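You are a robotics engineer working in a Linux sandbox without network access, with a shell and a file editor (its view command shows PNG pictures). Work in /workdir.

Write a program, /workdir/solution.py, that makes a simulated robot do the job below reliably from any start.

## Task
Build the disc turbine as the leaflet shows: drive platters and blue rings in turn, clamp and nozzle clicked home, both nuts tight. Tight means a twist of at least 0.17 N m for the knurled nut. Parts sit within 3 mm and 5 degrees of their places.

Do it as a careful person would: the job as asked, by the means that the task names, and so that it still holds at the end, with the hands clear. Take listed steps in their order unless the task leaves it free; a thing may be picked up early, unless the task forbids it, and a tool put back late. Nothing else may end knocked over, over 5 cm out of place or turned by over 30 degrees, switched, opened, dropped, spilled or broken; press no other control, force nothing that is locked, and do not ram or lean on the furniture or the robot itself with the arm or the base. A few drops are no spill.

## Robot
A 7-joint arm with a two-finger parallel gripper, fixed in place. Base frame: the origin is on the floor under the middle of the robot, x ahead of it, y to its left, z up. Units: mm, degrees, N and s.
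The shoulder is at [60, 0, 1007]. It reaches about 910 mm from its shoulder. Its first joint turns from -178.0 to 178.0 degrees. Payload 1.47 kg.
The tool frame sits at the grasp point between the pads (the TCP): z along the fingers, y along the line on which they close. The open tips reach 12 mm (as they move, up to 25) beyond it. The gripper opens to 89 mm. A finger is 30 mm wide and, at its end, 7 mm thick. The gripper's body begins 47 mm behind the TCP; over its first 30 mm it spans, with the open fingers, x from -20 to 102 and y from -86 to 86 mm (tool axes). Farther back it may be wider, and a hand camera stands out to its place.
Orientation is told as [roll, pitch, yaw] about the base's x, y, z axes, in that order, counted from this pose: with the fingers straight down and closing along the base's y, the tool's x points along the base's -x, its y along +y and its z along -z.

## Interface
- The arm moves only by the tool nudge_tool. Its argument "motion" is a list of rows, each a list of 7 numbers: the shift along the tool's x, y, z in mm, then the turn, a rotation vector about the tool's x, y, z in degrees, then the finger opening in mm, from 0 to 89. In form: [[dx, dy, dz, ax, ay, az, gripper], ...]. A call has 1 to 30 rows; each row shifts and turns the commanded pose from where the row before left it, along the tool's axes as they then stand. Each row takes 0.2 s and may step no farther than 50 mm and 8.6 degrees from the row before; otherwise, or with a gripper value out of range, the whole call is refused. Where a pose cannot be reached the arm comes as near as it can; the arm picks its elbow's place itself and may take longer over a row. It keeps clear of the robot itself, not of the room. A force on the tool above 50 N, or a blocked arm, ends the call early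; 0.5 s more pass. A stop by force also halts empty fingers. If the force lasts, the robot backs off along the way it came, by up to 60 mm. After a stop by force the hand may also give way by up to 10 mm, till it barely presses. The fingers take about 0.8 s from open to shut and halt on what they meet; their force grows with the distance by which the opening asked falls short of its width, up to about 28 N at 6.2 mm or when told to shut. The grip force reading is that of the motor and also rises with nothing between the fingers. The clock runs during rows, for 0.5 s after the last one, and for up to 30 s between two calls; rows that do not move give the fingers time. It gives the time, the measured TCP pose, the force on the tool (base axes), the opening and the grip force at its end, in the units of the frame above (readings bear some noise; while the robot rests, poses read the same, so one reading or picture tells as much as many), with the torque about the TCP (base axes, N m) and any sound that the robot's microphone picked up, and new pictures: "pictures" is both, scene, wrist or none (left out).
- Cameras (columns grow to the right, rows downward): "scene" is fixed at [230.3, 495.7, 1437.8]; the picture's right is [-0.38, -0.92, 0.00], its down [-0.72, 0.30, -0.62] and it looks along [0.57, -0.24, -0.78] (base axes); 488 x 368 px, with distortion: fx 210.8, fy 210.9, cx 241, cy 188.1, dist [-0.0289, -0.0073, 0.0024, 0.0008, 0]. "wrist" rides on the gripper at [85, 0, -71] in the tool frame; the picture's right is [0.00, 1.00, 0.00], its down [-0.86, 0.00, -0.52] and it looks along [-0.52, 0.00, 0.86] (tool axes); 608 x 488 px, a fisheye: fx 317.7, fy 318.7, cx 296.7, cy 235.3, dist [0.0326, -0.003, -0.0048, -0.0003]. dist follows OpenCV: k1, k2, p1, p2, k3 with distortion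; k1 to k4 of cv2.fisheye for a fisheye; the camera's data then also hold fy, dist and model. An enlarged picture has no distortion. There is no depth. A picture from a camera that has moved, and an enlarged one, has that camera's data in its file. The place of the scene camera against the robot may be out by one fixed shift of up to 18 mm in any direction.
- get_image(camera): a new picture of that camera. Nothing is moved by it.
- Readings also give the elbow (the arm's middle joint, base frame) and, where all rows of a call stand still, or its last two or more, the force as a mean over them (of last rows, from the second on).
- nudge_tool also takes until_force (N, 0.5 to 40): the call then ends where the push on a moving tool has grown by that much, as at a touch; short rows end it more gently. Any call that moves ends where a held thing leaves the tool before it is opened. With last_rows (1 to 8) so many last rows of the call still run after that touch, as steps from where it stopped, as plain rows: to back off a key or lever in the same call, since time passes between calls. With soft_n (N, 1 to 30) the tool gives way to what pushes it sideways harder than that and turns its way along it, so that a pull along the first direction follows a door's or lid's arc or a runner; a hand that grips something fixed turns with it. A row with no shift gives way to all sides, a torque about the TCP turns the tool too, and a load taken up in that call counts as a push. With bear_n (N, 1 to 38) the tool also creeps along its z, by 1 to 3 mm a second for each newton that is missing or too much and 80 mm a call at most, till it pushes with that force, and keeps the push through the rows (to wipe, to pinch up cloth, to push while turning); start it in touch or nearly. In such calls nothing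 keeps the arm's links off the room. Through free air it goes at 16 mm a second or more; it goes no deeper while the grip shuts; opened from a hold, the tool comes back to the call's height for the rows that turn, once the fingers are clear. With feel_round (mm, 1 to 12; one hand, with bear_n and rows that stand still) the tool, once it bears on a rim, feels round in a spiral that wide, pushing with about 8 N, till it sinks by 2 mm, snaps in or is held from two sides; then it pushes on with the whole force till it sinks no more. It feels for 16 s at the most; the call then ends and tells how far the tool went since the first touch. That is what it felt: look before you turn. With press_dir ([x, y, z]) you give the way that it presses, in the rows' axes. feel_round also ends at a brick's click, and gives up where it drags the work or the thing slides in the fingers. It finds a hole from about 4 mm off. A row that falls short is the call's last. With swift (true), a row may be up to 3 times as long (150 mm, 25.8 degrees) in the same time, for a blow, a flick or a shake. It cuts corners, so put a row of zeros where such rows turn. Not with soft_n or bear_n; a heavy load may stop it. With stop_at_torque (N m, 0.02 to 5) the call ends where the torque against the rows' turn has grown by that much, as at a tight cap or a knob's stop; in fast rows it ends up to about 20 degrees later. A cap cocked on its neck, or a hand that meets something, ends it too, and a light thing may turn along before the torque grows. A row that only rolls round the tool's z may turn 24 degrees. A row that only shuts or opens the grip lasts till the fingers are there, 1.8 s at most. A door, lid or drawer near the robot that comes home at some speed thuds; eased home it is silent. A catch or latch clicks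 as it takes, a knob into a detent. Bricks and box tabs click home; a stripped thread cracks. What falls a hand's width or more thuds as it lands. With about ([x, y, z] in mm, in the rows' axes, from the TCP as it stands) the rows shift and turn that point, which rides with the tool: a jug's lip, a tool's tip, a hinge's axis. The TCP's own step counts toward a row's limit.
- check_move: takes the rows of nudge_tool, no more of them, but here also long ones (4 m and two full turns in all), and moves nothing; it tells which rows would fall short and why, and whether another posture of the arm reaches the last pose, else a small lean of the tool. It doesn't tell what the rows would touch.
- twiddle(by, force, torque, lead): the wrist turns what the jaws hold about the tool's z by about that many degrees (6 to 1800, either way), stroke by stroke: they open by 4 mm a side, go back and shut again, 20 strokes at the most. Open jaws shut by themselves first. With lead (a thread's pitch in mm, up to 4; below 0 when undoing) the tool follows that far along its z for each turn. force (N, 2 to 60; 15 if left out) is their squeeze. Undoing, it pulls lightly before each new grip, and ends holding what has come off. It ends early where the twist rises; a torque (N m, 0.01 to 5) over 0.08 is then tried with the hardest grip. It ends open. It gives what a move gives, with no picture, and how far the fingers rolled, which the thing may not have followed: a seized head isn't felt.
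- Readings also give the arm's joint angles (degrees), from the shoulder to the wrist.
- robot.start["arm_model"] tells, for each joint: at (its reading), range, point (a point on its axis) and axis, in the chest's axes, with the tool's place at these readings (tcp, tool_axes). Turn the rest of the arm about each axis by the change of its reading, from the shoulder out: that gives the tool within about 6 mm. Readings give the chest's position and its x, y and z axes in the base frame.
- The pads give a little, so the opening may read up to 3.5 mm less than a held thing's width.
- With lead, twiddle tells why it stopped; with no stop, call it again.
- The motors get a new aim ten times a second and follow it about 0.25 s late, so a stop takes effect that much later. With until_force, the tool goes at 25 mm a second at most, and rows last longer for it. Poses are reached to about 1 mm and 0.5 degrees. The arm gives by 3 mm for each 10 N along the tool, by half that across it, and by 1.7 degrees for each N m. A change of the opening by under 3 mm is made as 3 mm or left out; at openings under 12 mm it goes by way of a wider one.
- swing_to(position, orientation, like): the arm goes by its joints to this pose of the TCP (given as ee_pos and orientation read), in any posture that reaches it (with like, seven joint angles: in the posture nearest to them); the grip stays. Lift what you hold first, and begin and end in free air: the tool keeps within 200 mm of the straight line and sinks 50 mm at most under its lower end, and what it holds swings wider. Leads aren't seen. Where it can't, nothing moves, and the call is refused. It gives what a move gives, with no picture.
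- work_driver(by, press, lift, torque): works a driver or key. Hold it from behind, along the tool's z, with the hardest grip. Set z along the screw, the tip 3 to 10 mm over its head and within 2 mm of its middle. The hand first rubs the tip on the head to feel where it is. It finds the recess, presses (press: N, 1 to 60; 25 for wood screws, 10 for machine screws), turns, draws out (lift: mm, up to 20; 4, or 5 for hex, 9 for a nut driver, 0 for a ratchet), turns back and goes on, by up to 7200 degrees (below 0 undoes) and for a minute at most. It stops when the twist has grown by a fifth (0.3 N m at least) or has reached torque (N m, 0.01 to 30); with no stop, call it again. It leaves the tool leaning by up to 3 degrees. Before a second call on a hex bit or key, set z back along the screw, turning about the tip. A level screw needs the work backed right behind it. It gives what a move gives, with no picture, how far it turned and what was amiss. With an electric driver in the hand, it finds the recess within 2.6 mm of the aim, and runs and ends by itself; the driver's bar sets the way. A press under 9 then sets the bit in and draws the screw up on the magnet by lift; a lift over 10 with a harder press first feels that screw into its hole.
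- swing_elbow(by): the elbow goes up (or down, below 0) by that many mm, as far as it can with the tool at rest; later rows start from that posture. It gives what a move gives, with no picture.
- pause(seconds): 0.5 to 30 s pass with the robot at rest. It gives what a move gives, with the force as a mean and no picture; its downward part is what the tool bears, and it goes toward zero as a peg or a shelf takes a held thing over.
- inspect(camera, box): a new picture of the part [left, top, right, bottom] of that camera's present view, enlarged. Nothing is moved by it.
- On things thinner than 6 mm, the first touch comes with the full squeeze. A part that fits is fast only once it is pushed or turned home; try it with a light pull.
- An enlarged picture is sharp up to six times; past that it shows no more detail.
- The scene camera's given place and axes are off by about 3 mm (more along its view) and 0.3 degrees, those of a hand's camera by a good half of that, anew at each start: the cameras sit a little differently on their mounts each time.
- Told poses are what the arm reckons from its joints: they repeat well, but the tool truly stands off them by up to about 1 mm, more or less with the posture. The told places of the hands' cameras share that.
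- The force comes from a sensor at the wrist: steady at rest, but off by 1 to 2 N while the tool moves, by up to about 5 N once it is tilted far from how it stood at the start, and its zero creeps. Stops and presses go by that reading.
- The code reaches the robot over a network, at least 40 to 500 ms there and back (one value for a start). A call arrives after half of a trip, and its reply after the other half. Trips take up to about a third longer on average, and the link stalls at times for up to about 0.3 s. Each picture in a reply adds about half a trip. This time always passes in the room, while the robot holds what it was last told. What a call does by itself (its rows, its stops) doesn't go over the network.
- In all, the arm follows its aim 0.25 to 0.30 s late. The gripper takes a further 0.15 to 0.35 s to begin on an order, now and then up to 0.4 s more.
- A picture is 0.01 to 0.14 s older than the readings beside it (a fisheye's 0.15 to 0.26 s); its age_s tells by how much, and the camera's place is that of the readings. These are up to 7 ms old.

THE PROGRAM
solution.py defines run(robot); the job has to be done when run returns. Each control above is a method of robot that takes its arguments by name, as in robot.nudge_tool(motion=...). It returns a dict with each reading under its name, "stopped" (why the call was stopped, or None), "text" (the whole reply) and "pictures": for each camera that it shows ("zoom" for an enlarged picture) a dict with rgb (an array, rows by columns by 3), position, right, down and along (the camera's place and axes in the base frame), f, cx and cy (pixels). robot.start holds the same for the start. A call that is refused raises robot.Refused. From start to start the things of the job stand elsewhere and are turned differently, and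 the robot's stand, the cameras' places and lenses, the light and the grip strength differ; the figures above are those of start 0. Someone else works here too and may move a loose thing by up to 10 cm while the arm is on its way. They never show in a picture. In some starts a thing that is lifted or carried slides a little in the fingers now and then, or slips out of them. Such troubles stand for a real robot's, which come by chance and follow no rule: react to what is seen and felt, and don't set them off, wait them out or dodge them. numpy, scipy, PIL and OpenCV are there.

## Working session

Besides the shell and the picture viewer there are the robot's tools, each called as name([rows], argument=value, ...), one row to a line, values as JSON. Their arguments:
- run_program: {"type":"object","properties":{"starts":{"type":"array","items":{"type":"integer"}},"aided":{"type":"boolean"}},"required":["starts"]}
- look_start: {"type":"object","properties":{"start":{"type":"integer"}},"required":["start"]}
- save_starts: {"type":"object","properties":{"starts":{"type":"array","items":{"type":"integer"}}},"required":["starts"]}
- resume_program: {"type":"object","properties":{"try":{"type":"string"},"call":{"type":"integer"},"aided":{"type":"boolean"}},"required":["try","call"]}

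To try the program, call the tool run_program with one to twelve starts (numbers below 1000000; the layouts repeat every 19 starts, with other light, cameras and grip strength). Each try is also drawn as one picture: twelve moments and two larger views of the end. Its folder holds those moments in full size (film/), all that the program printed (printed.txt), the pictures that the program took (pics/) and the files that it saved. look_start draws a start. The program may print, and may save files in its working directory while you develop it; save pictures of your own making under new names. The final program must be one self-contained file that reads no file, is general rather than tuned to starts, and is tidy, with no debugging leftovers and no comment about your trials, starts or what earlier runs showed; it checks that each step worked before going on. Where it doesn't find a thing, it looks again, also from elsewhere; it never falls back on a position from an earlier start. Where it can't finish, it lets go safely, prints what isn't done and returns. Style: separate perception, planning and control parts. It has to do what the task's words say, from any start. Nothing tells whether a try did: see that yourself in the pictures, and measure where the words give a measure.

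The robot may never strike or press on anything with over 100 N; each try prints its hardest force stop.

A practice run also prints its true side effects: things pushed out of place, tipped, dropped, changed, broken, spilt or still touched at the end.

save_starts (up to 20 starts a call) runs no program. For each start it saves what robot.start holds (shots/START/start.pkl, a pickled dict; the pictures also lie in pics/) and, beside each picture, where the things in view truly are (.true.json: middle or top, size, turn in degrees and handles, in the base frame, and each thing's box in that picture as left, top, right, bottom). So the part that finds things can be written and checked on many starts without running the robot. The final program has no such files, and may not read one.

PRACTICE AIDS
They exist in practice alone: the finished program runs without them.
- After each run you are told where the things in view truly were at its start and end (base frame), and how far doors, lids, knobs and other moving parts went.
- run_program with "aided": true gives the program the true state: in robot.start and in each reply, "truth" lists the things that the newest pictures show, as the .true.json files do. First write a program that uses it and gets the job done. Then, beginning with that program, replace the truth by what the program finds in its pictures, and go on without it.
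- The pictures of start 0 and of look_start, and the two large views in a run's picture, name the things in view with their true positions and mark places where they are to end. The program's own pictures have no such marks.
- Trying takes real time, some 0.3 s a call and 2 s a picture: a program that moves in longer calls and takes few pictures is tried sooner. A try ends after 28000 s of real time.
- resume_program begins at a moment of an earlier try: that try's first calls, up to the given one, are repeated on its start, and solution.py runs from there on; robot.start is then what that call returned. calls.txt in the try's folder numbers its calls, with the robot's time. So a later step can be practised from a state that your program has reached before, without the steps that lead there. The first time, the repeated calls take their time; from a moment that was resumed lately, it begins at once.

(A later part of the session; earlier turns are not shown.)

View /workdir/runs/023_start56/fits1.jpg

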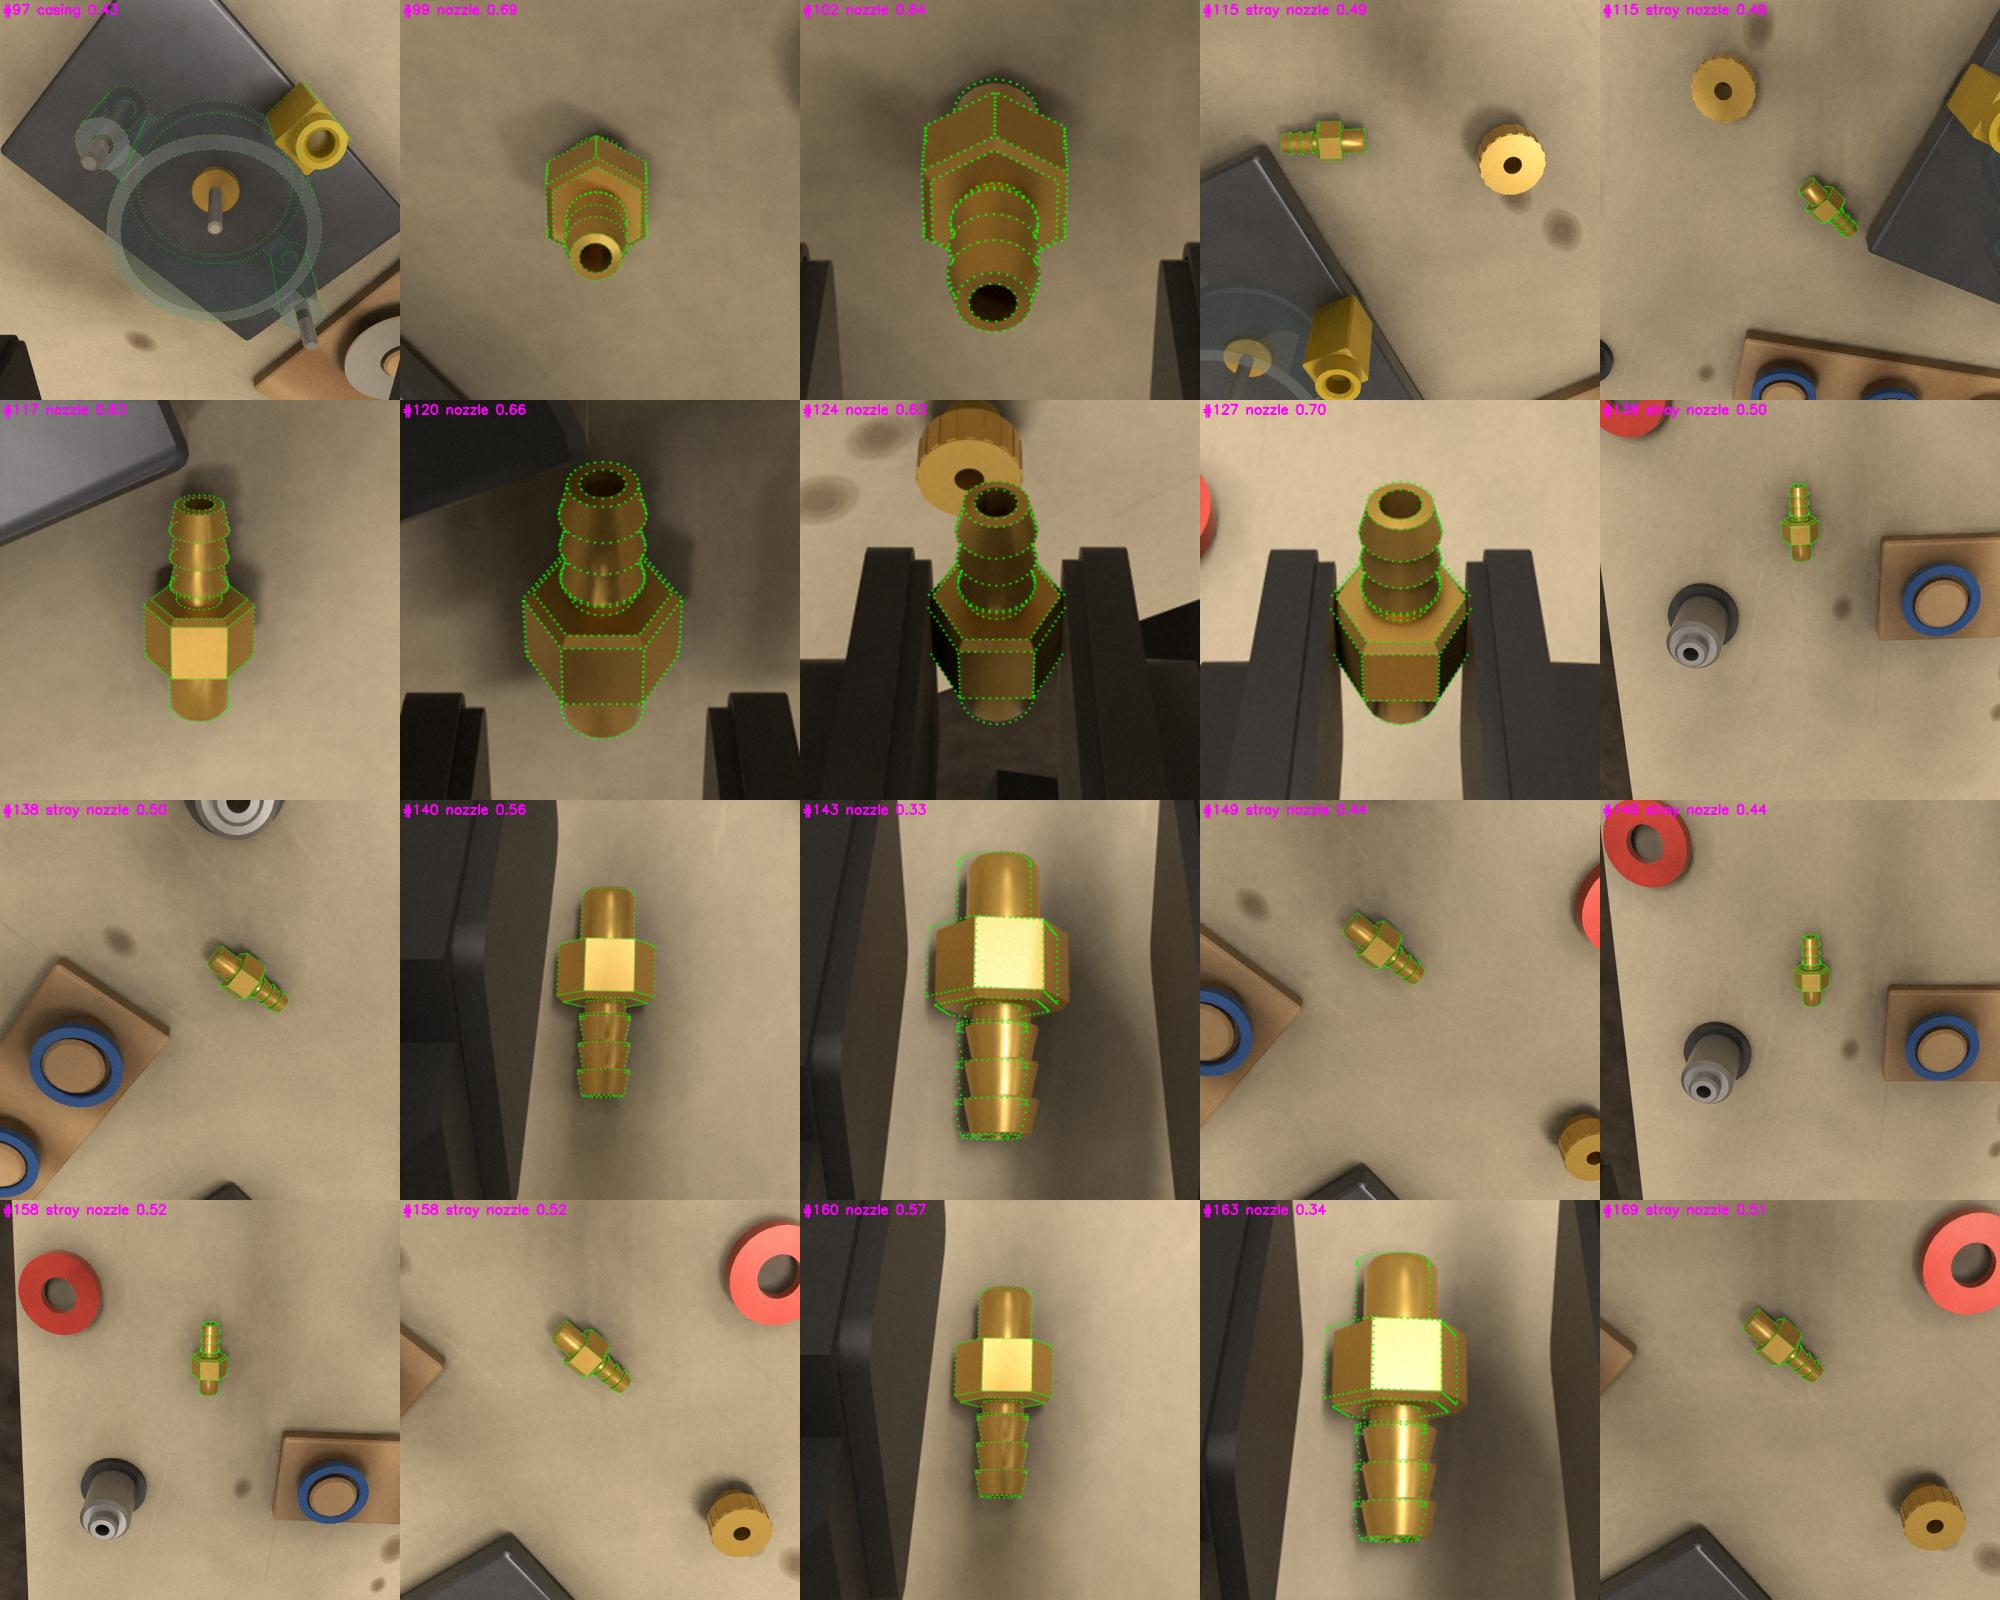

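```bash
cd /workdir && ls && wc -l src/* && cat src/j_task.py
```

```text
dev
pics
runs
shots
solution.py
src
start0
tab.py
   123 src/a_head.py
   165 src/b_solids.py
   135 src/c_parts.py
   170 src/d_view.py
   151 src/e_fit.py
   200 src/e_map.py
   118 src/f_eyes.py
   382 src/g_plan.py
   135 src/h_arm.py
   129 src/i_scout.py
   324 src/j_task.py
  2032 total
ATTEMPTS = 14
TIGHT_TWISTS = np.linspace(0.28, 0.2, 12)  # N m; each time the fingers slip on the nut, the next one is tried
ENTRY_SHIFTS = [np.zeros(3)] * 2 + [radius * heading(137.5 * k) for k, radius in enumerate(np.linspace(0.5, 1.6, 9))]


class Builder:
    """Does the steps of the leaflet, and checks each."""

    def __init__(self, robot):
        self.layout, space = Layout(), Workspace(robot.start)
        self.arm = Arm(robot, space)
        self.eyes = Eyes(robot, self.arm)
        self.planner = Planner(space, self.layout)
        self.scout = Scout(self.arm, self.eyes, self.planner)
        self.steps = assembly_steps()
        self.held = None        # the part between the fingers, told in the tool frame
        self.on_seat = False    # whether the present part is on its pin or in its socket
        self.last_place = None  # where it was last known to be

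    def build(self):
        self.scout.survey()
        while self.steps:
            self.complete(self.steps[0])
            self.steps.pop(0)

    def complete(self, step):
        """Does one step; after a setback it goes on from wherever the part then is."""
        self.on_seat, self.last_place, self.arm.sounds, self.planner.failed = False, None, "", []
        for attempt in range(ATTEMPTS):
            try:
                self.arm.unwind(self.layout.base.pose)
                if not self.on_seat:
                    self.fetch(step)
                if not self.on_seat:
                    self.insert(step)
                if step.fastening:
                    self.fasten(step)
                self.release()
                return self.check(step, tolerance=min(1.8 + 0.4 * attempt, 3.0))
            except Setback as setback:
                print(f"{step.name}: {setback}")
                self.retreat(step)
        raise Defeat(f"the {step.name} could not be fitted")

    def retreat(self, step):
        """Gets the hand back to travel height after a setback."""
        with suppress(Setback):
            if self.held and (self.on_seat or not self.arm.holds(step.kind)):
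                self.on_seat = flat_distance(self.arm.pose @ self.held.pose, self.layout.seat_of(step)) < 6
                self.release()
            self.arm.rise(rest=2)

    def withdraw(self):
        """Puts down what the hand still holds and takes it clear."""
        with suppress(Setback):
            if self.held:
                self.set_down()
        self.arm.follow(straight(self.arm.aim, raised(over(self.arm.aim), 60), 25, gentle=True))

    # ---- taking a part ----

    def fetch(self, step):
        """Gets hold of the part so that it can be fitted; one that lies on its side is first stood up."""
        for _ in range(8):
            if not self.held:
                thing = self.locate(step)
                if self.on_seat:
                    return
                self.take(thing, self.layout.seat_of(step))
            elif self.can_be_fitted(step):
                return
            else:
                self.set_down()
        raise Setback("it could not be stood up")

    def can_be_fitted(self, step):
        _, cost = self.planner.fitting(step.kind, self.held.pose, self.layout.seat_of(step), self.arm.side)
        within_leans = LEANS[0] - 5 < slant_of(self.held.pose) < LEANS[-1] + 5
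        return tilt_of(self.arm.aim @ self.held.pose) < 8 or (cost < AWKWARD and within_leans)

    def locate(self, step):
        """The part for a step: the one that was begun with, if there is one, else the nearest."""
        waiting = [thing for thing in self.layout.loose if thing.kind is step.kind]
        if self.last_place is None and waiting:
            thing = min(waiting, key=lambda thing: self.planner.space.polar(thing.pose)[1])
            self.layout.loose.remove(thing)
            return thing
        thing = self.scout.search(step.kind, self.last_place)
        gap = thing.pose[:3, 3] - self.layout.seat_of(step)[:3, 3]
        self.on_seat = np.linalg.norm(gap[:2]) < 2.5 and gap[2] < step.landing + 1.8 and tilt_of(thing.pose) < 10
        return thing

    def sight(self, thing, span):
        """Measures a waiting part anew."""
        self.last_place = thing.waist
        thing = self.eyes.measure(thing, self.layout.things(), span)
        if not thing.seen:
            raise Setback("it is no longer where it was seen")
        return thing

    def take(self, thing, seat):
        """Picks a part up, measuring it twice on the way down."""
        self.last_place, failed = thing.waist, self.planner.failed
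        if thing.kind.flanks and abs(tilt_of(thing.pose) - 90) < 30:
            return self.tip_up(thing)
        grasp = self.planner.best_grasp(thing, seat, self.arm.side)
        if len(failed) >= (1 if grasp.cost > 2 * AWKWARD else 3):
            return self.drag(thing)
        hold, self.arm.opening = inverse(grasp.tool) @ thing.pose, grasp.opening
        self.arm.travel(over(grasp.tool))
        thing = self.sight(thing, 9.0)
        if thing.kind is NOZZLE:  # its flats show only from near by
            grasp = self.planner.best_grasp(thing, seat, self.arm.side)
            hold, self.arm.opening = inverse(grasp.tool) @ thing.pose, grasp.opening
            self.arm.travel(over(grasp.tool))
        tool = thing.pose @ inverse(hold)
        failed.append(tool)
        clearance = thing.points[:, 2].max() + 35 - tool[2, 3]
        if self.arm.lower(tool, (clearance, 4.9), (clearance, 1), (clearance, 1)) > clearance + 3:
            raise Setback("the hand met something")
        thing = self.sight(thing, 3.0)
        self.close_on(thing, thing.pose @ inverse(hold))
        lifted = raised(self.arm.aim, 9)
        self.arm.run(straight(self.arm.aim, lifted, 3.1) + straight(lifted, over(lifted), 20, gentle=True), rest=0)
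        failed.clear()

    def drag(self, thing):
        """Draws a part that the fingers cannot get round into the open."""
        tool, shift = self.planner.dragging(thing)
        self.planner.failed.clear()
        self.arm.opening = 0.0
        self.arm.travel(over(tool))
        if self.arm.lower(tool, (5, 4.9), (-4, 1.0), force=3.0) < 4:
            self.arm.wipe(shift)
            self.last_place = thing.waist + 0.6 * shift
        self.arm.rise()

    def tip_up(self, thing):
        """Rights a part that lies on its side and is too wide for the fingers that way."""
        start, end = self.planner.tipping(thing, self.arm.side)
        self.arm.opening = 0.0
        self.arm.travel(over(start))
        short = self.arm.lower(start, (0, 4.0), force=4.0)
        self.arm.ease_off()
        if short < 25 and not self.arm.probe((end, 3.0)):
            self.last_place = carry(thing.pose, -UP * thing.kind.width / 2)
        self.arm.rise(rest=5)

    def close_on(self, thing, tool):
        """Comes down to a grasp and checks by the opening that the part is held."""
        if self.arm.lower(tool, (5, 4.9), (0, 2.0)) > 2.5:
            raise Setback("the fingers met something")
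        self.arm.grip(PLATTER.width - 9 if thing.kind is PLATTER else 0)  # shut fingers would reach under a platter
        hold = inverse(self.arm.pose) @ thing.pose
        hold[1, 3] -= carry(inverse(self.arm.pose), thing.waist)[1]
        self.held = Thing(thing.kind, hold)
        if not self.arm.holds(thing.kind):
            raise Setback("the fingers did not close on it")

    def release(self):
        if self.held:
            self.last_place = carry(self.arm.pose, self.held.waist)
            self.arm.grip(opening_for(self.held.kind))
            self.held = None
            if lean_of(self.arm.aim) > 40:  # rising at once, the fingers could hook under it
                self.arm.run(straight(self.arm.aim, self.arm.aim @ make_pose((0, 0, -50)), 10), rest=0)
            self.arm.rise(rest=2)

    def look_at_held(self):
        """Measures how the part now sits between the fingers."""
        kind = self.held.kind
        if not self.arm.holds(kind):
            raise Setback("it has slipped out")
        held = self.eyes.measure_held(kind, self.held.pose, 4)
        if held.score < 1.2 * kind.likeness:
            held = max(held, self.eyes.measure_held(kind, self.held.pose, 11), key=lambda thing: thing.score)
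        if held.score > 0.7 * kind.likeness:
            self.held.pose = inverse(self.arm.pose) @ held.pose
        return Thing(kind, self.arm.pose @ self.held.pose)

    def set_down(self):
        """Puts the held part on a free place of the bench."""
        for _ in range(2):
            self.look_at_held()
            tool = self.planner.resting_place(self.held.kind, self.held.pose, self.arm.aim)
            self.arm.travel(over(tool), 30)
        if self.arm.lower(tool, (12, 4.9), (-6, 0.8), force=3.5) > 5:
            raise Setback("the place for putting it down is not free")
        self.release()

    # ---- fitting it ----

    def insert(self, step):
        """Brings the held part over its seat and lowers it; where it meets the pin's end, it is aimed anew."""
        for _ in range(3):
            spin, _ = self.planner.fitting(step.kind, self.held.pose, self.layout.seat_of(step), self.arm.side)
            self.arm.travel(over(self.layout.seat_of(step) @ spin @ inverse(self.held.pose)), 30)
            if self.scout.track_base(self.look_at_held()):
                break
        legs = [(step.depth + 3, 4.9), (step.landing - 6, 1.0)]
        if step.depth > 13:
            legs[1:1] = [(step.depth - 3, 1.0), (4, 3.0)]
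        for shift in ENTRY_SHIFTS:
            tool = shifted(self.layout.seat_of(step) @ spin @ inverse(self.held.pose), shift)
            short = self.arm.lower(tool, *legs)
            if step.landing + 3 < short < step.depth - 3:
                short = self.arm.lower(tool, *legs)
            if short < max(step.depth - 3, (step.depth + step.landing) / 2, 3.3):
                self.arm.ease_off()
                self.on_seat = True
                return
            self.arm.run(straight(self.arm.aim, raised(self.arm.aim, 6), 3.1))
            self.look_at_held()
        raise Setback("it did not go in")

    def fasten(self, step):
        """Brings a part that is on its pin or in its socket home."""
        if step.fastening == "thread":
            if not self.held or lean_of(self.arm.aim) > 3:
                self.regrip(step)
            return self.screw_down()
        if step.fastening == "plug" and not self.arm.clicked:  # it has to be held, for it does not stand by itself
            if not self.held:
                self.regrip(step)
            self.push_home()
        self.release()
        for _ in range(3):
            if not self.arm.clicked:
                self.press_on_top(step)
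        if not self.arm.clicked:
            print(f"{step.name}: no click was heard under the full push")

    def sight_on_seat(self, step):
        """The part of this step as it sits on its pin or in its socket."""
        seat = self.layout.seat_of(step)
        if lean_of(self.arm.aim) > 15 or flat_distance(self.arm.aim, seat) > 30:
            self.arm.travel(self.planner.viewpoints(seat[:3, 3])[self.arm.side > 180])
        thing = self.eyes.measure_seated(step.kind, seat, step.depth, self.layout.things())
        if not thing.seen or tilt_of(thing.pose) > 12 or any(map(thing.is_same, self.layout.things())):
            self.on_seat, self.last_place = False, seat[:3, 3]
            raise Setback("it is not on its seat")
        return thing

    def regrip(self, step):
        """Takes a part that is on its seat with upright fingers, and bears on it."""
        self.release()
        thing = self.sight_on_seat(step)
        thing.pose = upright(*thing.waist[:2], thing.pose[2, 3], yaw_of(thing.pose))
        tool = self.planner.upright_grasp(thing).tool
        self.arm.opening = opening_for(step.kind)
        self.arm.travel(over(tool))
        self.close_on(thing, tool)
        self.arm.probe((raised(self.arm.aim, self.layout.seat_of(step)[2, 3] - thing.pose[2, 3] - 6), 1.0), force=5.0)
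        self.arm.ease_off()

    def press_on_top(self, step):
        """Presses a part home with the finger tips."""
        thing = self.sight_on_seat(step)
        self.arm.opening = 16.0 if step.kind is CLAMP else 0.0
        tool = self.planner.pressing(carry(thing.pose, UP * step.kind.shape.height), self.arm.opening, self.arm.side)
        self.arm.travel(over(tool))
        if self.arm.lower(tool, (4, 4.9), (-4, 1.0), force=4.0) > 4:
            raise Setback("the fingers met something")
        self.push_home()
        self.arm.rise()
        self.arm.grip(opening_for(step.kind))

    def push_home(self):
        """Pushes in stages till a click is heard, steering against the arm's sideways give."""
        start = self.arm.pose
        inwards = -heading(self.planner.space.polar(start)[0])
        for _ in range(12):
            if self.arm.clicked or self.arm.force[2] > 33 or start[2, 3] - self.arm.pose[2, 3] > 8:
                break
            steer = (0.7 * (start[:3, 3] - self.arm.pose[:3, 3]) + 0.3 * self.arm.force) * LEVEL
            if self.arm.follow(straight(self.arm.aim, shifted(self.arm.aim, steer + inwards - 2.5 * UP), 2.0)):
                break
        self.arm.ease_off()

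    def screw_down(self):
        """Runs the nut down with a light grip, stroke by stroke, and tightens it with a firm one."""
        start, axis, roll = self.arm.aim, make_pose(self.held.waist), self.arm.joints[6]
        back, forth = self.planner.stroke(start, -140 - roll, 140 - roll)
        middle, light, sunk = (back + forth) / 2, self.arm.width - 2.5, 0.0

        def rolled(last, stride):
            first = middle + wrap(yaw_of(inverse(start) @ self.arm.aim) - middle)
            angles = np.linspace(first, last, int(abs(last - first) / stride) + 2)
            return [start @ axis @ upright(0, 0, sunk, angle) @ inverse(axis) for angle in angles]

        def stroke(opening, last, stride, torque):
            poses = [self.arm.aim, *rolled(back, 23.5)]
            reason = self.arm.follow(poses + poses[-1:] * 2, [NUT.width + 7] * (len(poses) + 1) + [opening])
            reason = reason or self.arm.follow(rolled(last, stride)[1:], stop_at_torque=torque - min(self.arm.twist, 0))
            if reason and "torque" not in reason:
                raise Setback(reason)
            return bool(reason)

        for twist in TIGHT_TWISTS.tolist():
            while sunk < 9 and not stroke(light, forth, 23.5, 0.07):
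                sunk += THREAD_PITCH * (forth - back) / 360
            if stroke(0.0, min(back + 58, forth), 2.0, twist):
                return
        raise Setback("it did not come tight")

    def check(self, step, tolerance):
        """Looks whether the part sits on its seat, with the hand off it."""
        thing = self.sight_on_seat(step)
        gap = thing.pose[:3, 3] - self.layout.seat_of(step)[:3, 3]
        if np.linalg.norm(gap[:2]) > 3 or abs(gap[2]) > tolerance or tilt_of(thing.pose) > 4.5:
            if not step.fastening:
                self.regrip(step)
            raise Setback("it does not sit right")
        self.layout.add_fitted(thing)


def run(robot):
    builder = Builder(robot)
    try:
        builder.build()
        print("The turbine is built.")
    except (Setback, Defeat) as reason:
        print(f"Giving up: {reason}. Not done: {', '.join(step.name for step in builder.steps)}.")
    builder.withdraw()
```

```bash
cd /workdir && cat src/g_plan.py
```

```text
# ======================================================================================
# Planning
# ======================================================================================

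TRAVEL_HEIGHT = BENCH_HEIGHT + 140  # of the TCP; any held part then passes over the studs
LEANS = np.arange(-30, 61, 5)
AWKWARD = 45.0  # cost from which a pose of the hand is too close to something, or to a limit of the arm


@dataclass(frozen=True)
class Step:
    """One part of the leaflet; its seat is told in the frame of the part that takes it."""
    name: str
    kind: Kind
    onto: Kind
    seat: tuple
    entry: float            # height of the part's underside at which it meets its pin or socket
    fastening: str = ""
    landing: float = 0.0    # how far short of its seat it rests until it is fastened

    @property
    def depth(self):
        return self.entry - self.seat[2]


def assembly_steps():
    """The steps of the leaflet, in their order."""
    steps, stack = [Step("hub", HUB, BASE, (0, 0, COLLAR_TOP), SPINDLE_TOP)], FLANGE_TOP
    for layer in range(PLATTER.count + RING.count):
        kind = RING if layer % 2 else PLATTER
        steps.append(Step(f"{kind.name} {layer // 2 + 1}", kind, HUB, (0, 0, stack), HUB_SHOULDER))
        stack += kind.shape.height + 0.05
    rim = PLATE_TOP + CASING_TOP
    return steps + [
        Step("clamp", CLAMP, HUB, (0, 0, stack + 0.5), HUB_TOP - 3.4, "press", 2.0),
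        Step("casing", CASING, BASE, (0, 0, PLATE_TOP), STUD_TOP),
        Step("nozzle", NOZZLE, CASING, (0, INLET_Y, INLET_TOP - SPIGOT_LENGTH - 0.5), INLET_TOP, "plug", 5.0),
        Step("cover", COVER, BASE, (0, 0, rim), STUD_TOP),
        Step("nut 1", NUT, BASE, (-STUD_X, 0, rim + COVER_THICKNESS), STUD_TOP, "thread", 6.0),
        Step("nut 2", NUT, BASE, (STUD_X, 0, rim + COVER_THICKNESS), STUD_TOP, "thread", 6.0)]


class Layout:
    """What stands where."""

    def __init__(self):
        self.bench, self.bench_map, self.base = BENCH_HEIGHT, None, None
        self.loose, self.fitted = [], []  # fitted parts are told in the frame of the turbine's base
        self.homes = np.zeros((0, 3))     # where the parts stood at first
        self.holders = []                 # points on the boards that hold the platters and the rings

    def things(self):
        fitted = [Thing(thing.kind, self.base.pose @ thing.pose, 1.0) for thing in self.fitted]
        return [self.base, *fitted, *self.loose]

    def obstacles(self):
        return cKDTree(np.vstack(self.holders + [carry(thing.pose, thing.kind.shape.skin) for thing in self.things()]))

    def seat_of(self, step):
        frame = next((thing.pose for thing in self.fitted if thing.kind is step.onto), np.eye(4))
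        return self.base.pose @ upright(*frame[:3, 3], yaw_of(frame)) @ make_pose(step.seat)

    def add_fitted(self, thing):
        self.fitted.append(Thing(thing.kind, inverse(self.base.pose) @ thing.pose))

    def floor_under(self, thing):
        """Height of what a part lies on; the pegs on which platters and rings wait leave room below them."""
        lowest = thing.points[:, 2].min()
        return self.bench if thing.kind.rest and abs(lowest - self.bench - thing.kind.rest) < 1.8 else lowest


def hand_axes(yaw, lean=0.0):
    """Fingers down, leaning about the line on which they close; a positive lean lifts the camera."""
    return turn((0, 0, yaw)) @ FINGERS_DOWN @ turn((0, lean, 0))


def hand_yaw(tool):
    return float(np.degrees(np.arctan2(-tool[0, 1], tool[1, 1])))


def slant_of(hold):
    """The lean of the hand at which a part with this pose in the tool frame is upright."""
    return float(np.degrees(np.arctan2(hold[0, 2], -hold[2, 2])))


def over(tool):
    return raised(tool, TRAVEL_HEIGHT - tool[2, 3])


def eased(count):
    """Shares of a way at which its steps end, for a gentle start and stop."""
    speed = np.minimum(np.minimum(np.arange(1, count + 1), np.arange(count, 0, -1)), 3)
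    return np.cumsum(speed) / speed.sum()


def straight(start, goal, stride, gentle=False):
    """Poses on a straight line, up to its end."""
    gap = inverse(start) @ goal
    count = int(max(np.linalg.norm(gap[:3, 3]) / stride, np.linalg.norm(turn_vector(gap[:3, :3])) / 8.0)) + 1
    shares = eased(count + 2) if gentle else np.arange(1, count + 1) / count
    return [between(start, goal, share) for share in shares]


class Workspace:
    """Where the hand can go. Its side is its turn from having the camera towards the shoulder."""

    def __init__(self, start):
        points, axes = (np.array(start["arm_model"][key], float) for key in ("point", "axis"))
        self.shoulder = np.array(start["chest position"]) + points[1] @ np.array(start["chest axes"])
        self.upper_arm, self.forearm = np.linalg.norm(points[[3, 5]] - points[[1, 3]], axis=1)
        self.crank = np.radians(angle_between(points[5] - points[3], axes[4]))
        hand = np.array(start["arm_model"]["tcp"]) - points[5]
        self.hand_length, self.wrist_offset = hand @ axes[6], np.linalg.norm(np.cross(hand, axes[6]))

    def polar(self, pose):
        x, y = pose[:2, 3] - self.shoulder[:2]
        return float(np.degrees(np.arctan2(y, x))), float(np.hypot(x, y))

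    def side_of(self, tool):
        return (self.polar(tool)[0] - hand_yaw(tool)) % 360

    def pose_at(self, azimuth, radius, height, side, lean=0.0):
        position = self.shoulder * LEVEL + radius * heading(azimuth) + UP * height
        return make_pose(position, hand_axes(azimuth - side, lean))

    def posture(self, tool):
        """By how many mm the arm, elbow up, could stretch further, and the angles of its three wrist joints."""
        fingers, forearm = tool[:3, 2], heading(self.polar(tool)[0]) - 0.5 * UP
        for _ in range(3):
            offset = self.wrist_offset * unit(forearm - fingers * (forearm @ fingers))
            wrist = tool[:3, 3] - self.hand_length * fingers - offset - self.shoulder
            distance, outwards = np.linalg.norm(wrist), unit(wrist * LEVEL)
            cosine = (self.forearm ** 2 + distance ** 2 - self.upper_arm ** 2) / (2 * self.forearm * distance)
            pitch = np.arcsin(wrist[2] / distance) - np.arccos(min(cosine, 1)) - self.crank
            forearm = np.cos(pitch) * outwards + np.sin(pitch) * UP
        hinge = np.cross(forearm, fingers)
        return (self.upper_arm + self.forearm - distance, angle_about(forearm, np.cross(UP, outwards), hinge),
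                angle_between(forearm, fingers), angle_about(fingers, hinge, -tool[:3, 1]))

    def arc(self, start, goal, stride):
        """Poses on an arc round the shoulder, on which the wrist does not run into its end stop."""
        def values(tool):
            lean = turn_vector(hand_axes(hand_yaw(tool)).T @ tool[:3, :3])
            return np.array([*self.polar(tool), tool[2, 3], self.side_of(tool), *lean])

        first, last = values(start), values(goal)
        change = last - first
        length = np.linalg.norm([np.radians(change[0]) * max(first[1], last[1]), *change[1:3]])
        angle = abs(change[0] - change[3]) + np.linalg.norm(change[4:])
        shares = eased(int(max(length / stride, angle / 8.0)) + 3)
        return [self.pose_at(*row[:4]) @ make_pose(axes=turn(row[4:])) for row in first + np.outer(shares, change)]

    def route(self, start, goal, stride):
        """The way to a pose; a hand that leans or reaches far is drawn in and set upright for it."""
        def righted(tool):
            azimuth, radius = self.polar(tool)
            return self.pose_at(azimuth, min(radius, 640), tool[2, 3], np.clip(self.side_of(tool), 30, 330))

        turning = np.linalg.norm(turn_vector(start[:3, :3].T @ goal[:3, :3])) > 30 or flat_distance(start, goal) > 60
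        strained = [tool for tool in (start, goal) if lean_of(tool) > 22 or self.polar(tool)[1] > 680]
        stops = [start, *map(righted, strained if turning else []), goal]
        return [pose for a, b in zip(stops, stops[1:]) for pose in self.arc(a, b, stride)]


def mirrored(x, y, z):
    """A grid of points on both sides of the hand."""
    half = grid_of(x, y, z)[:, :3]
    return np.vstack([half, half * (1, -1, 1)])


@lru_cache(maxsize=None)
def hand_outline(opening):
    """Points on the outside of the fingers, and on the gripper, its camera and the wrist, in the tool frame."""
    tip = tip_reach(opening)
    fingers = mirrored(around(15, 5), opening / 2 + np.array([0, 4.5, 9]), tip - np.arange(5, 49, 6))
    links = mirrored(around(18, 6), opening / 2 + np.arange(0, 43, 6), [tip - 52, tip - 65])
    body = mirrored(np.arange(-20, 21, 8), np.arange(0, 50, 8), [-47])
    camera = mirrored(np.arange(24, 105, 8), np.arange(0, 25, 8), [-48, -75])
    wrist = mirrored([-42, 42], [0, 15, 30], np.arange(-240, -70, 20))
    return fingers, np.vstack([links, body, camera, wrist])


def opening_for(kind):
    return min(kind.width + 12, WIDEST_OPENING)


@dataclass
class Grasp:
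    tool: np.ndarray   # where the hand takes the part
    opening: float     # with which it gets there
    cost: float


def resemblance(tool, other):
    """From 0 to 1: how alike two poses of the hand are, whichever way round its fingers stand."""
    return np.abs(np.diag(tool[:3, :3].T @ other[:3, :3])).prod() ** 8 * (flat_distance(tool, other) < 25)


class Planner:
    """Chooses how the hand stands when it looks at a part, takes it, fits it or puts it down."""
    PAD = grid_of(around(14, 1), 0, np.arange(0.5, 20, 0.25))[:, :3]  # across a finger, and back from its tip

    def __init__(self, space, layout):
        self.space, self.layout = space, layout
        self.failed = []  # poses in which the hand has tried in vain to take the present part

    def rating(self, opening):
        """A function that tells how awkward a pose of the hand is among the things as they now stand."""
        tree, bench_map = self.layout.obstacles(), self.layout.bench_map

        def crowding(tool):
            fingers, body = (carry(tool, points) for points in hand_outline(round(opening)))
            gaps = np.array([tree.query(points, distance_upper_bound=20)[0].min() - margin
                             for points, margin in ((np.vstack([fingers, fingers + 25 * UP]), 0), (body, 4))])
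            heights, overhang = body[:, 2] - self.layout.bench, bench_map.overhang(body)
            return (np.sum(100 * ramp(gaps, 4, 0) + 4 * ramp(gaps, 14, 4))
                    + 100 * ramp(heights.min(), 12, 4) + 25 * (bench_map.clutter(body) * ramp(heights, 52, 30)).max()
                    + 100 * ramp(overhang - np.maximum(0.5 * heights - 20, 0), 0, 20).max() + 0.1 * overhang.max())

        def strain(tool):
            spare, twist, bend, roll = np.array([self.space.posture(pose) for pose in (tool, over(tool))]).T
            play, near = 180 - np.abs(roll).max(), self.space.polar(tool)[1] < 400
            wound = abs(roll[0] + 180 - self.space.side_of(tool)) > 120
            return (100 * ramp(spare.min(), 8, -10) + 6 * ramp(spare.min(), 20, 8)
                    + 100 * (ramp(play, 29, 10) + wound) + ((play - (90 if near else 60)) / 70) ** 2
                    + lean_of(tool) * (0.25 + 2 * ramp(bend.min(), 25, 12) + 2 * ramp(np.abs(twist).max(), 95, 120)))

        return lambda tool: crowding(tool) + strain(tool)

    def viewpoints(self, point):
        """Two poses from which the camera sees a point from different sides."""
        (azimuth, radius), cost = self.space.polar(make_pose(point)), self.rating(WIDEST_OPENING)
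        return [min((self.space.pose_at(azimuth, reach, TRAVEL_HEIGHT + 20, side) for reach in range(280, 661, 20)),
                    key=lambda tool: cost(tool) + 0.1 * abs(self.space.polar(tool)[1] - radius))
                for side in (65, 295)]

    def closing_lines(self, thing):
        """Directions, square to a part's axis and nearly level, in which the fingers may close on it."""
        axis = thing.pose[:3, 2]
        if thing.kind.grip_yaws and (thing.kind is not NOZZLE or tilt_of(thing.pose) < 30):
            return [thing.pose[:3, :3] @ heading(yaw + 90) for yaw in thing.kind.grip_yaws]
        level = unit(np.cross(axis + 1e-6 * heading(self.space.polar(thing.pose)[0]), UP))
        lines = [turn(axis * angle) @ level for angle in np.arange(0, 360, 7.5)]
        return [line for line in lines if abs(line[2]) < 0.3]

    def bite(self, thing, axes, lowest, edge):
        """The pose in which the pads cover a part's waist best, and by what area; edge +-1 takes it with their side."""
        kind, axis = thing.kind, thing.pose[:3, 2]
        corners = np.stack([(self.PAD * (-1, 0, 1) + (x, 0, 0)) @ axes.T for x in (-16, 16)])
        allowed = thing.waist[2] + corners[..., 2] - abs(axes[2, 1]) * (kind.width / 2 + 7) >= lowest
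        allowed &= edge * self.PAD[:, 0] >= 10 * abs(edge)
        if axes[:, 2] @ axis < -0.2:
            allowed &= corners @ axis >= (kind.tips - kind.waist if tilt_of(thing.pose) < 55 else -17)
        area = (16 - np.abs(self.PAD[:, 0])) * self.PAD[:, 2] * allowed.all(0)
        across, _, back = self.PAD[area.argmax()]
        return make_pose(thing.waist - axes @ (across, 0, tip_reach(kind.width) - back), axes), area.max()

    def grasps(self, thing, floor):
        """Ways to take a part, the best first. A thin part that lies flat is pinched with the fingers' corners."""
        top, wide, tree = thing.points[:, 2].max(), opening_for(thing.kind), self.layout.obstacles()
        width = thing.kind.width
        shut_tips = mirrored(around(15, 3), width / 2 + np.array([4.5, 8]), tip_reach(width) - 1.5)

        def options(opening, leans, edges):
            rating, fingers = self.rating(opening), hand_outline(round(opening))[0]
            for line, lean, edge in product(self.closing_lines(thing), leans, edges):
                down = unit(line * line[2] - UP)
                axes = np.column_stack([np.cross(line, down), line, down]) @ turn((0, lean, 0))
                tool, area = self.bite(thing, axes, min(floor + 0.7, top - 3.5), edge)
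                slant = slant_of(inverse(tool) @ thing.pose)
                left_over = abs(slant - np.clip(slant, LEANS[0], LEANS[-1]))
                access = (rating(tool) + 5 * self.layout.bench_map.clutter(carry(tool, fingers)).mean()
                          + 60 * ramp(tree.query(carry(tool, shut_tips))[0].min(), 2.4, 1.2)
                          + (wide - opening) * (0.5 + 8 * abs(line[2])))
                risk = (60 / (area + 0.1) + 60 * (top - floor < 3) * ramp(abs(lean), 25, 10)
                        + 40 * sum(resemblance(tool, other) for other in self.failed))
                righting = 0.3 * abs(slant) + left_over + 30 * ramp(left_over, 0, thing.kind.steady)
                yield Grasp(tool, opening, access + risk + righting)

        found = list(options(wide, [0], [0]))
        if tilt_of(thing.pose) > 3 or min(grasp.cost for grasp in found) > 14:
            found += options(wide, LEANS[LEANS != 0], [0])
        if min(grasp.cost for grasp in found) > AWKWARD or self.failed:
            found += options(thing.kind.width + 6, LEANS, (-1, 0, 1))
        return sorted(found, key=lambda grasp: grasp.cost)

    def give(self, kind, tool):
        """Under a push the arm gives outwards; this is the cost of pads that do not face that way."""
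        return 6 * np.cos(np.radians(self.space.side_of(tool))) ** 2 if kind is NOZZLE else 0.0

    def upright_grasp(self, thing):
        """The grasp by which a part on its seat is pushed or screwed home."""
        return min(self.grasps(thing, self.layout.bench),
                   key=lambda grasp: grasp.cost + 5 * lean_of(grasp.tool) + self.give(thing.kind, grasp.tool))

    def fitting(self, kind, hold, seat, side, cost=None):
        """The best of the turns that a held part may have on its seat, as a pose, and its cost."""
        cost = cost or self.rating(opening_for(kind))

        def total(yaw):
            tool = seat @ upright(0, 0, 0, yaw) @ inverse(hold)
            extra = self.give(kind, tool) + 20 * bool(kind.period and yaw % min(kind.period, 180))
            if kind is CASING:  # its inlet has to stay within easy reach
                extra += 10 * ramp(self.space.polar(tool @ hold @ upright(0, INLET_Y, 0))[1], 620, 700)
            return cost(tool) + abs(self.space.side_of(tool) - side) / 100 + extra

        least, yaw = min((total(yaw), yaw) for yaw in range(0, 360, 180 if kind.large else 10))
        return upright(0, 0, 0, yaw), least

    def best_grasp(self, thing, seat, side):
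        """The grasp that suits both the place where a part lies and its seat."""
        cost = self.rating(opening_for(thing.kind))

        def total(grasp):
            grasp_side = self.space.side_of(grasp.tool)
            hold = inverse(grasp.tool) @ thing.pose
            hidden = 2 * abs(hold[0, 0]) if thing.kind is COVER else 1.5 * hold[0, 1] if thing.kind is CASING else 0
            return (grasp.cost + hidden + abs(grasp_side - side) / 100
                    + min(self.fitting(thing.kind, hold, seat, grasp_side, cost)[1], 2 * AWKWARD))

        return min(self.grasps(thing, self.layout.floor_under(thing))[:24], key=total)

    def dragging(self, thing):
        """The pose in which shut fingers bear on a hemmed-in part, and the shift that takes it into the open."""
        tree, cost, skin = self.layout.obstacles(), self.rating(0), carry(thing.pose, thing.kind.shape.skin)

        def room(shift):
            gaps = [min(tree.query(skin + share * shift + 3 * UP)[0].min() / share, 25) for share in (0.2, 0.5, 1)]
            return sum(gaps) - 40 * self.layout.bench_map.clutter(skin + 1.5 * shift).mean()

        way, options = max((40 * heading(angle) for angle in range(0, 360, 15)), key=room), []
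        for point, side in product([skin.mean(0), *skin[::1 + len(skin) // 30]], range(30, 331, 15)):
            tool = self.space.pose_at(*self.space.polar(make_pose(point)), tip_reach(0), side)
            under = skin[(np.abs(carry(inverse(tool), skin)[:, :2]) < (14, 6)).all(1)]
            if len(under):
                options.append(raised(tool, under[:, 2].max()))
        return min(options, key=lambda tool: cost(tool) + cost(shifted(tool, way / 2))
                   + flat_distance(tool, make_pose(skin.mean(0) + way / 8))), way

    def tipping(self, thing, side):
        """The poses between which shut fingers tip a part that lies on its side onto its underside."""
        start = self.pressing(carry(thing.pose, UP * (thing.kind.shape.height + 24)) + 5 * UP, 0.0, side)
        return start, shifted(start, 30 * UP - 65 * unit(thing.pose[:3, 2] * LEVEL))

    def resting_place(self, kind, hold, start):
        """The pose of the hand that puts a held part on bare bench, as nearly upright as can be."""
        homes, cost = self.layout.homes, self.rating(opening_for(kind))
        spots = np.vstack([(share * homes[:, None] + (1 - share) * homes).reshape(-1, 3) for share in (0.1, 0.3, 0.45)])
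        radius = np.linalg.norm((spots - self.space.shoulder)[:, :2], axis=1)
        gaps = [np.linalg.norm((spots - thing.waist)[:, :2], axis=1) - thing.kind.shape.radius
                for thing in self.layout.things()]
        merit = np.min([self.layout.bench_map.elbow_room(spots), *gaps], 0) - 0.2 * np.abs(radius - 500)
        options = []
        for spot in spots[np.argsort(-merit)[:30:3]]:
            for side in range(30, 331, 15):
                lean = np.clip(slant_of(hold), LEANS[0], LEANS[-1])
                tool = self.space.pose_at(*self.space.polar(make_pose(spot)), 0, side, lean)
                tips = [(x, 0, tip_reach(kind.width)) for x in (-15, 15)]
                lowest = carry(tool, np.vstack([tips, carry(hold, kind.shape.points)]))[:, 2].min()
                options.append(raised(tool, self.layout.bench - lowest))
        return min(options, key=lambda tool: cost(tool) + flat_distance(tool, start) / 200)

    def pressing(self, point, opening, side):
        """The upright pose of the hand in which its finger tips rest on a point."""
        cost, place = self.rating(opening), self.space.polar(make_pose(point))
        tools = [self.space.pose_at(*place, point[2] + tip_reach(opening), other) for other in range(30, 331, 15)]
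        return min(tools, key=lambda tool: cost(tool) + abs(self.space.side_of(tool) - side) / 100)

    def stroke(self, tool, back, forth):
        """The longest run of turns about the hand's axis, within the limits, that keeps it clear."""
        cost, runs = self.rating(opening_for(NUT)), [[]]
        angles = np.arange(back, forth + 1, 5.0)
        costs = [cost(tool @ upright(0, 0, 0, angle)) for angle in angles]
        for angle, value in zip(angles, costs):
            if value < min(costs) + 15:
                runs[-1].append(angle)
            else:
                runs.append([])
        best = max(runs, key=lambda run: len(run) + 100 * any(abs(angle) <= 5 for angle in run))
        return best[0], best[-1]
```

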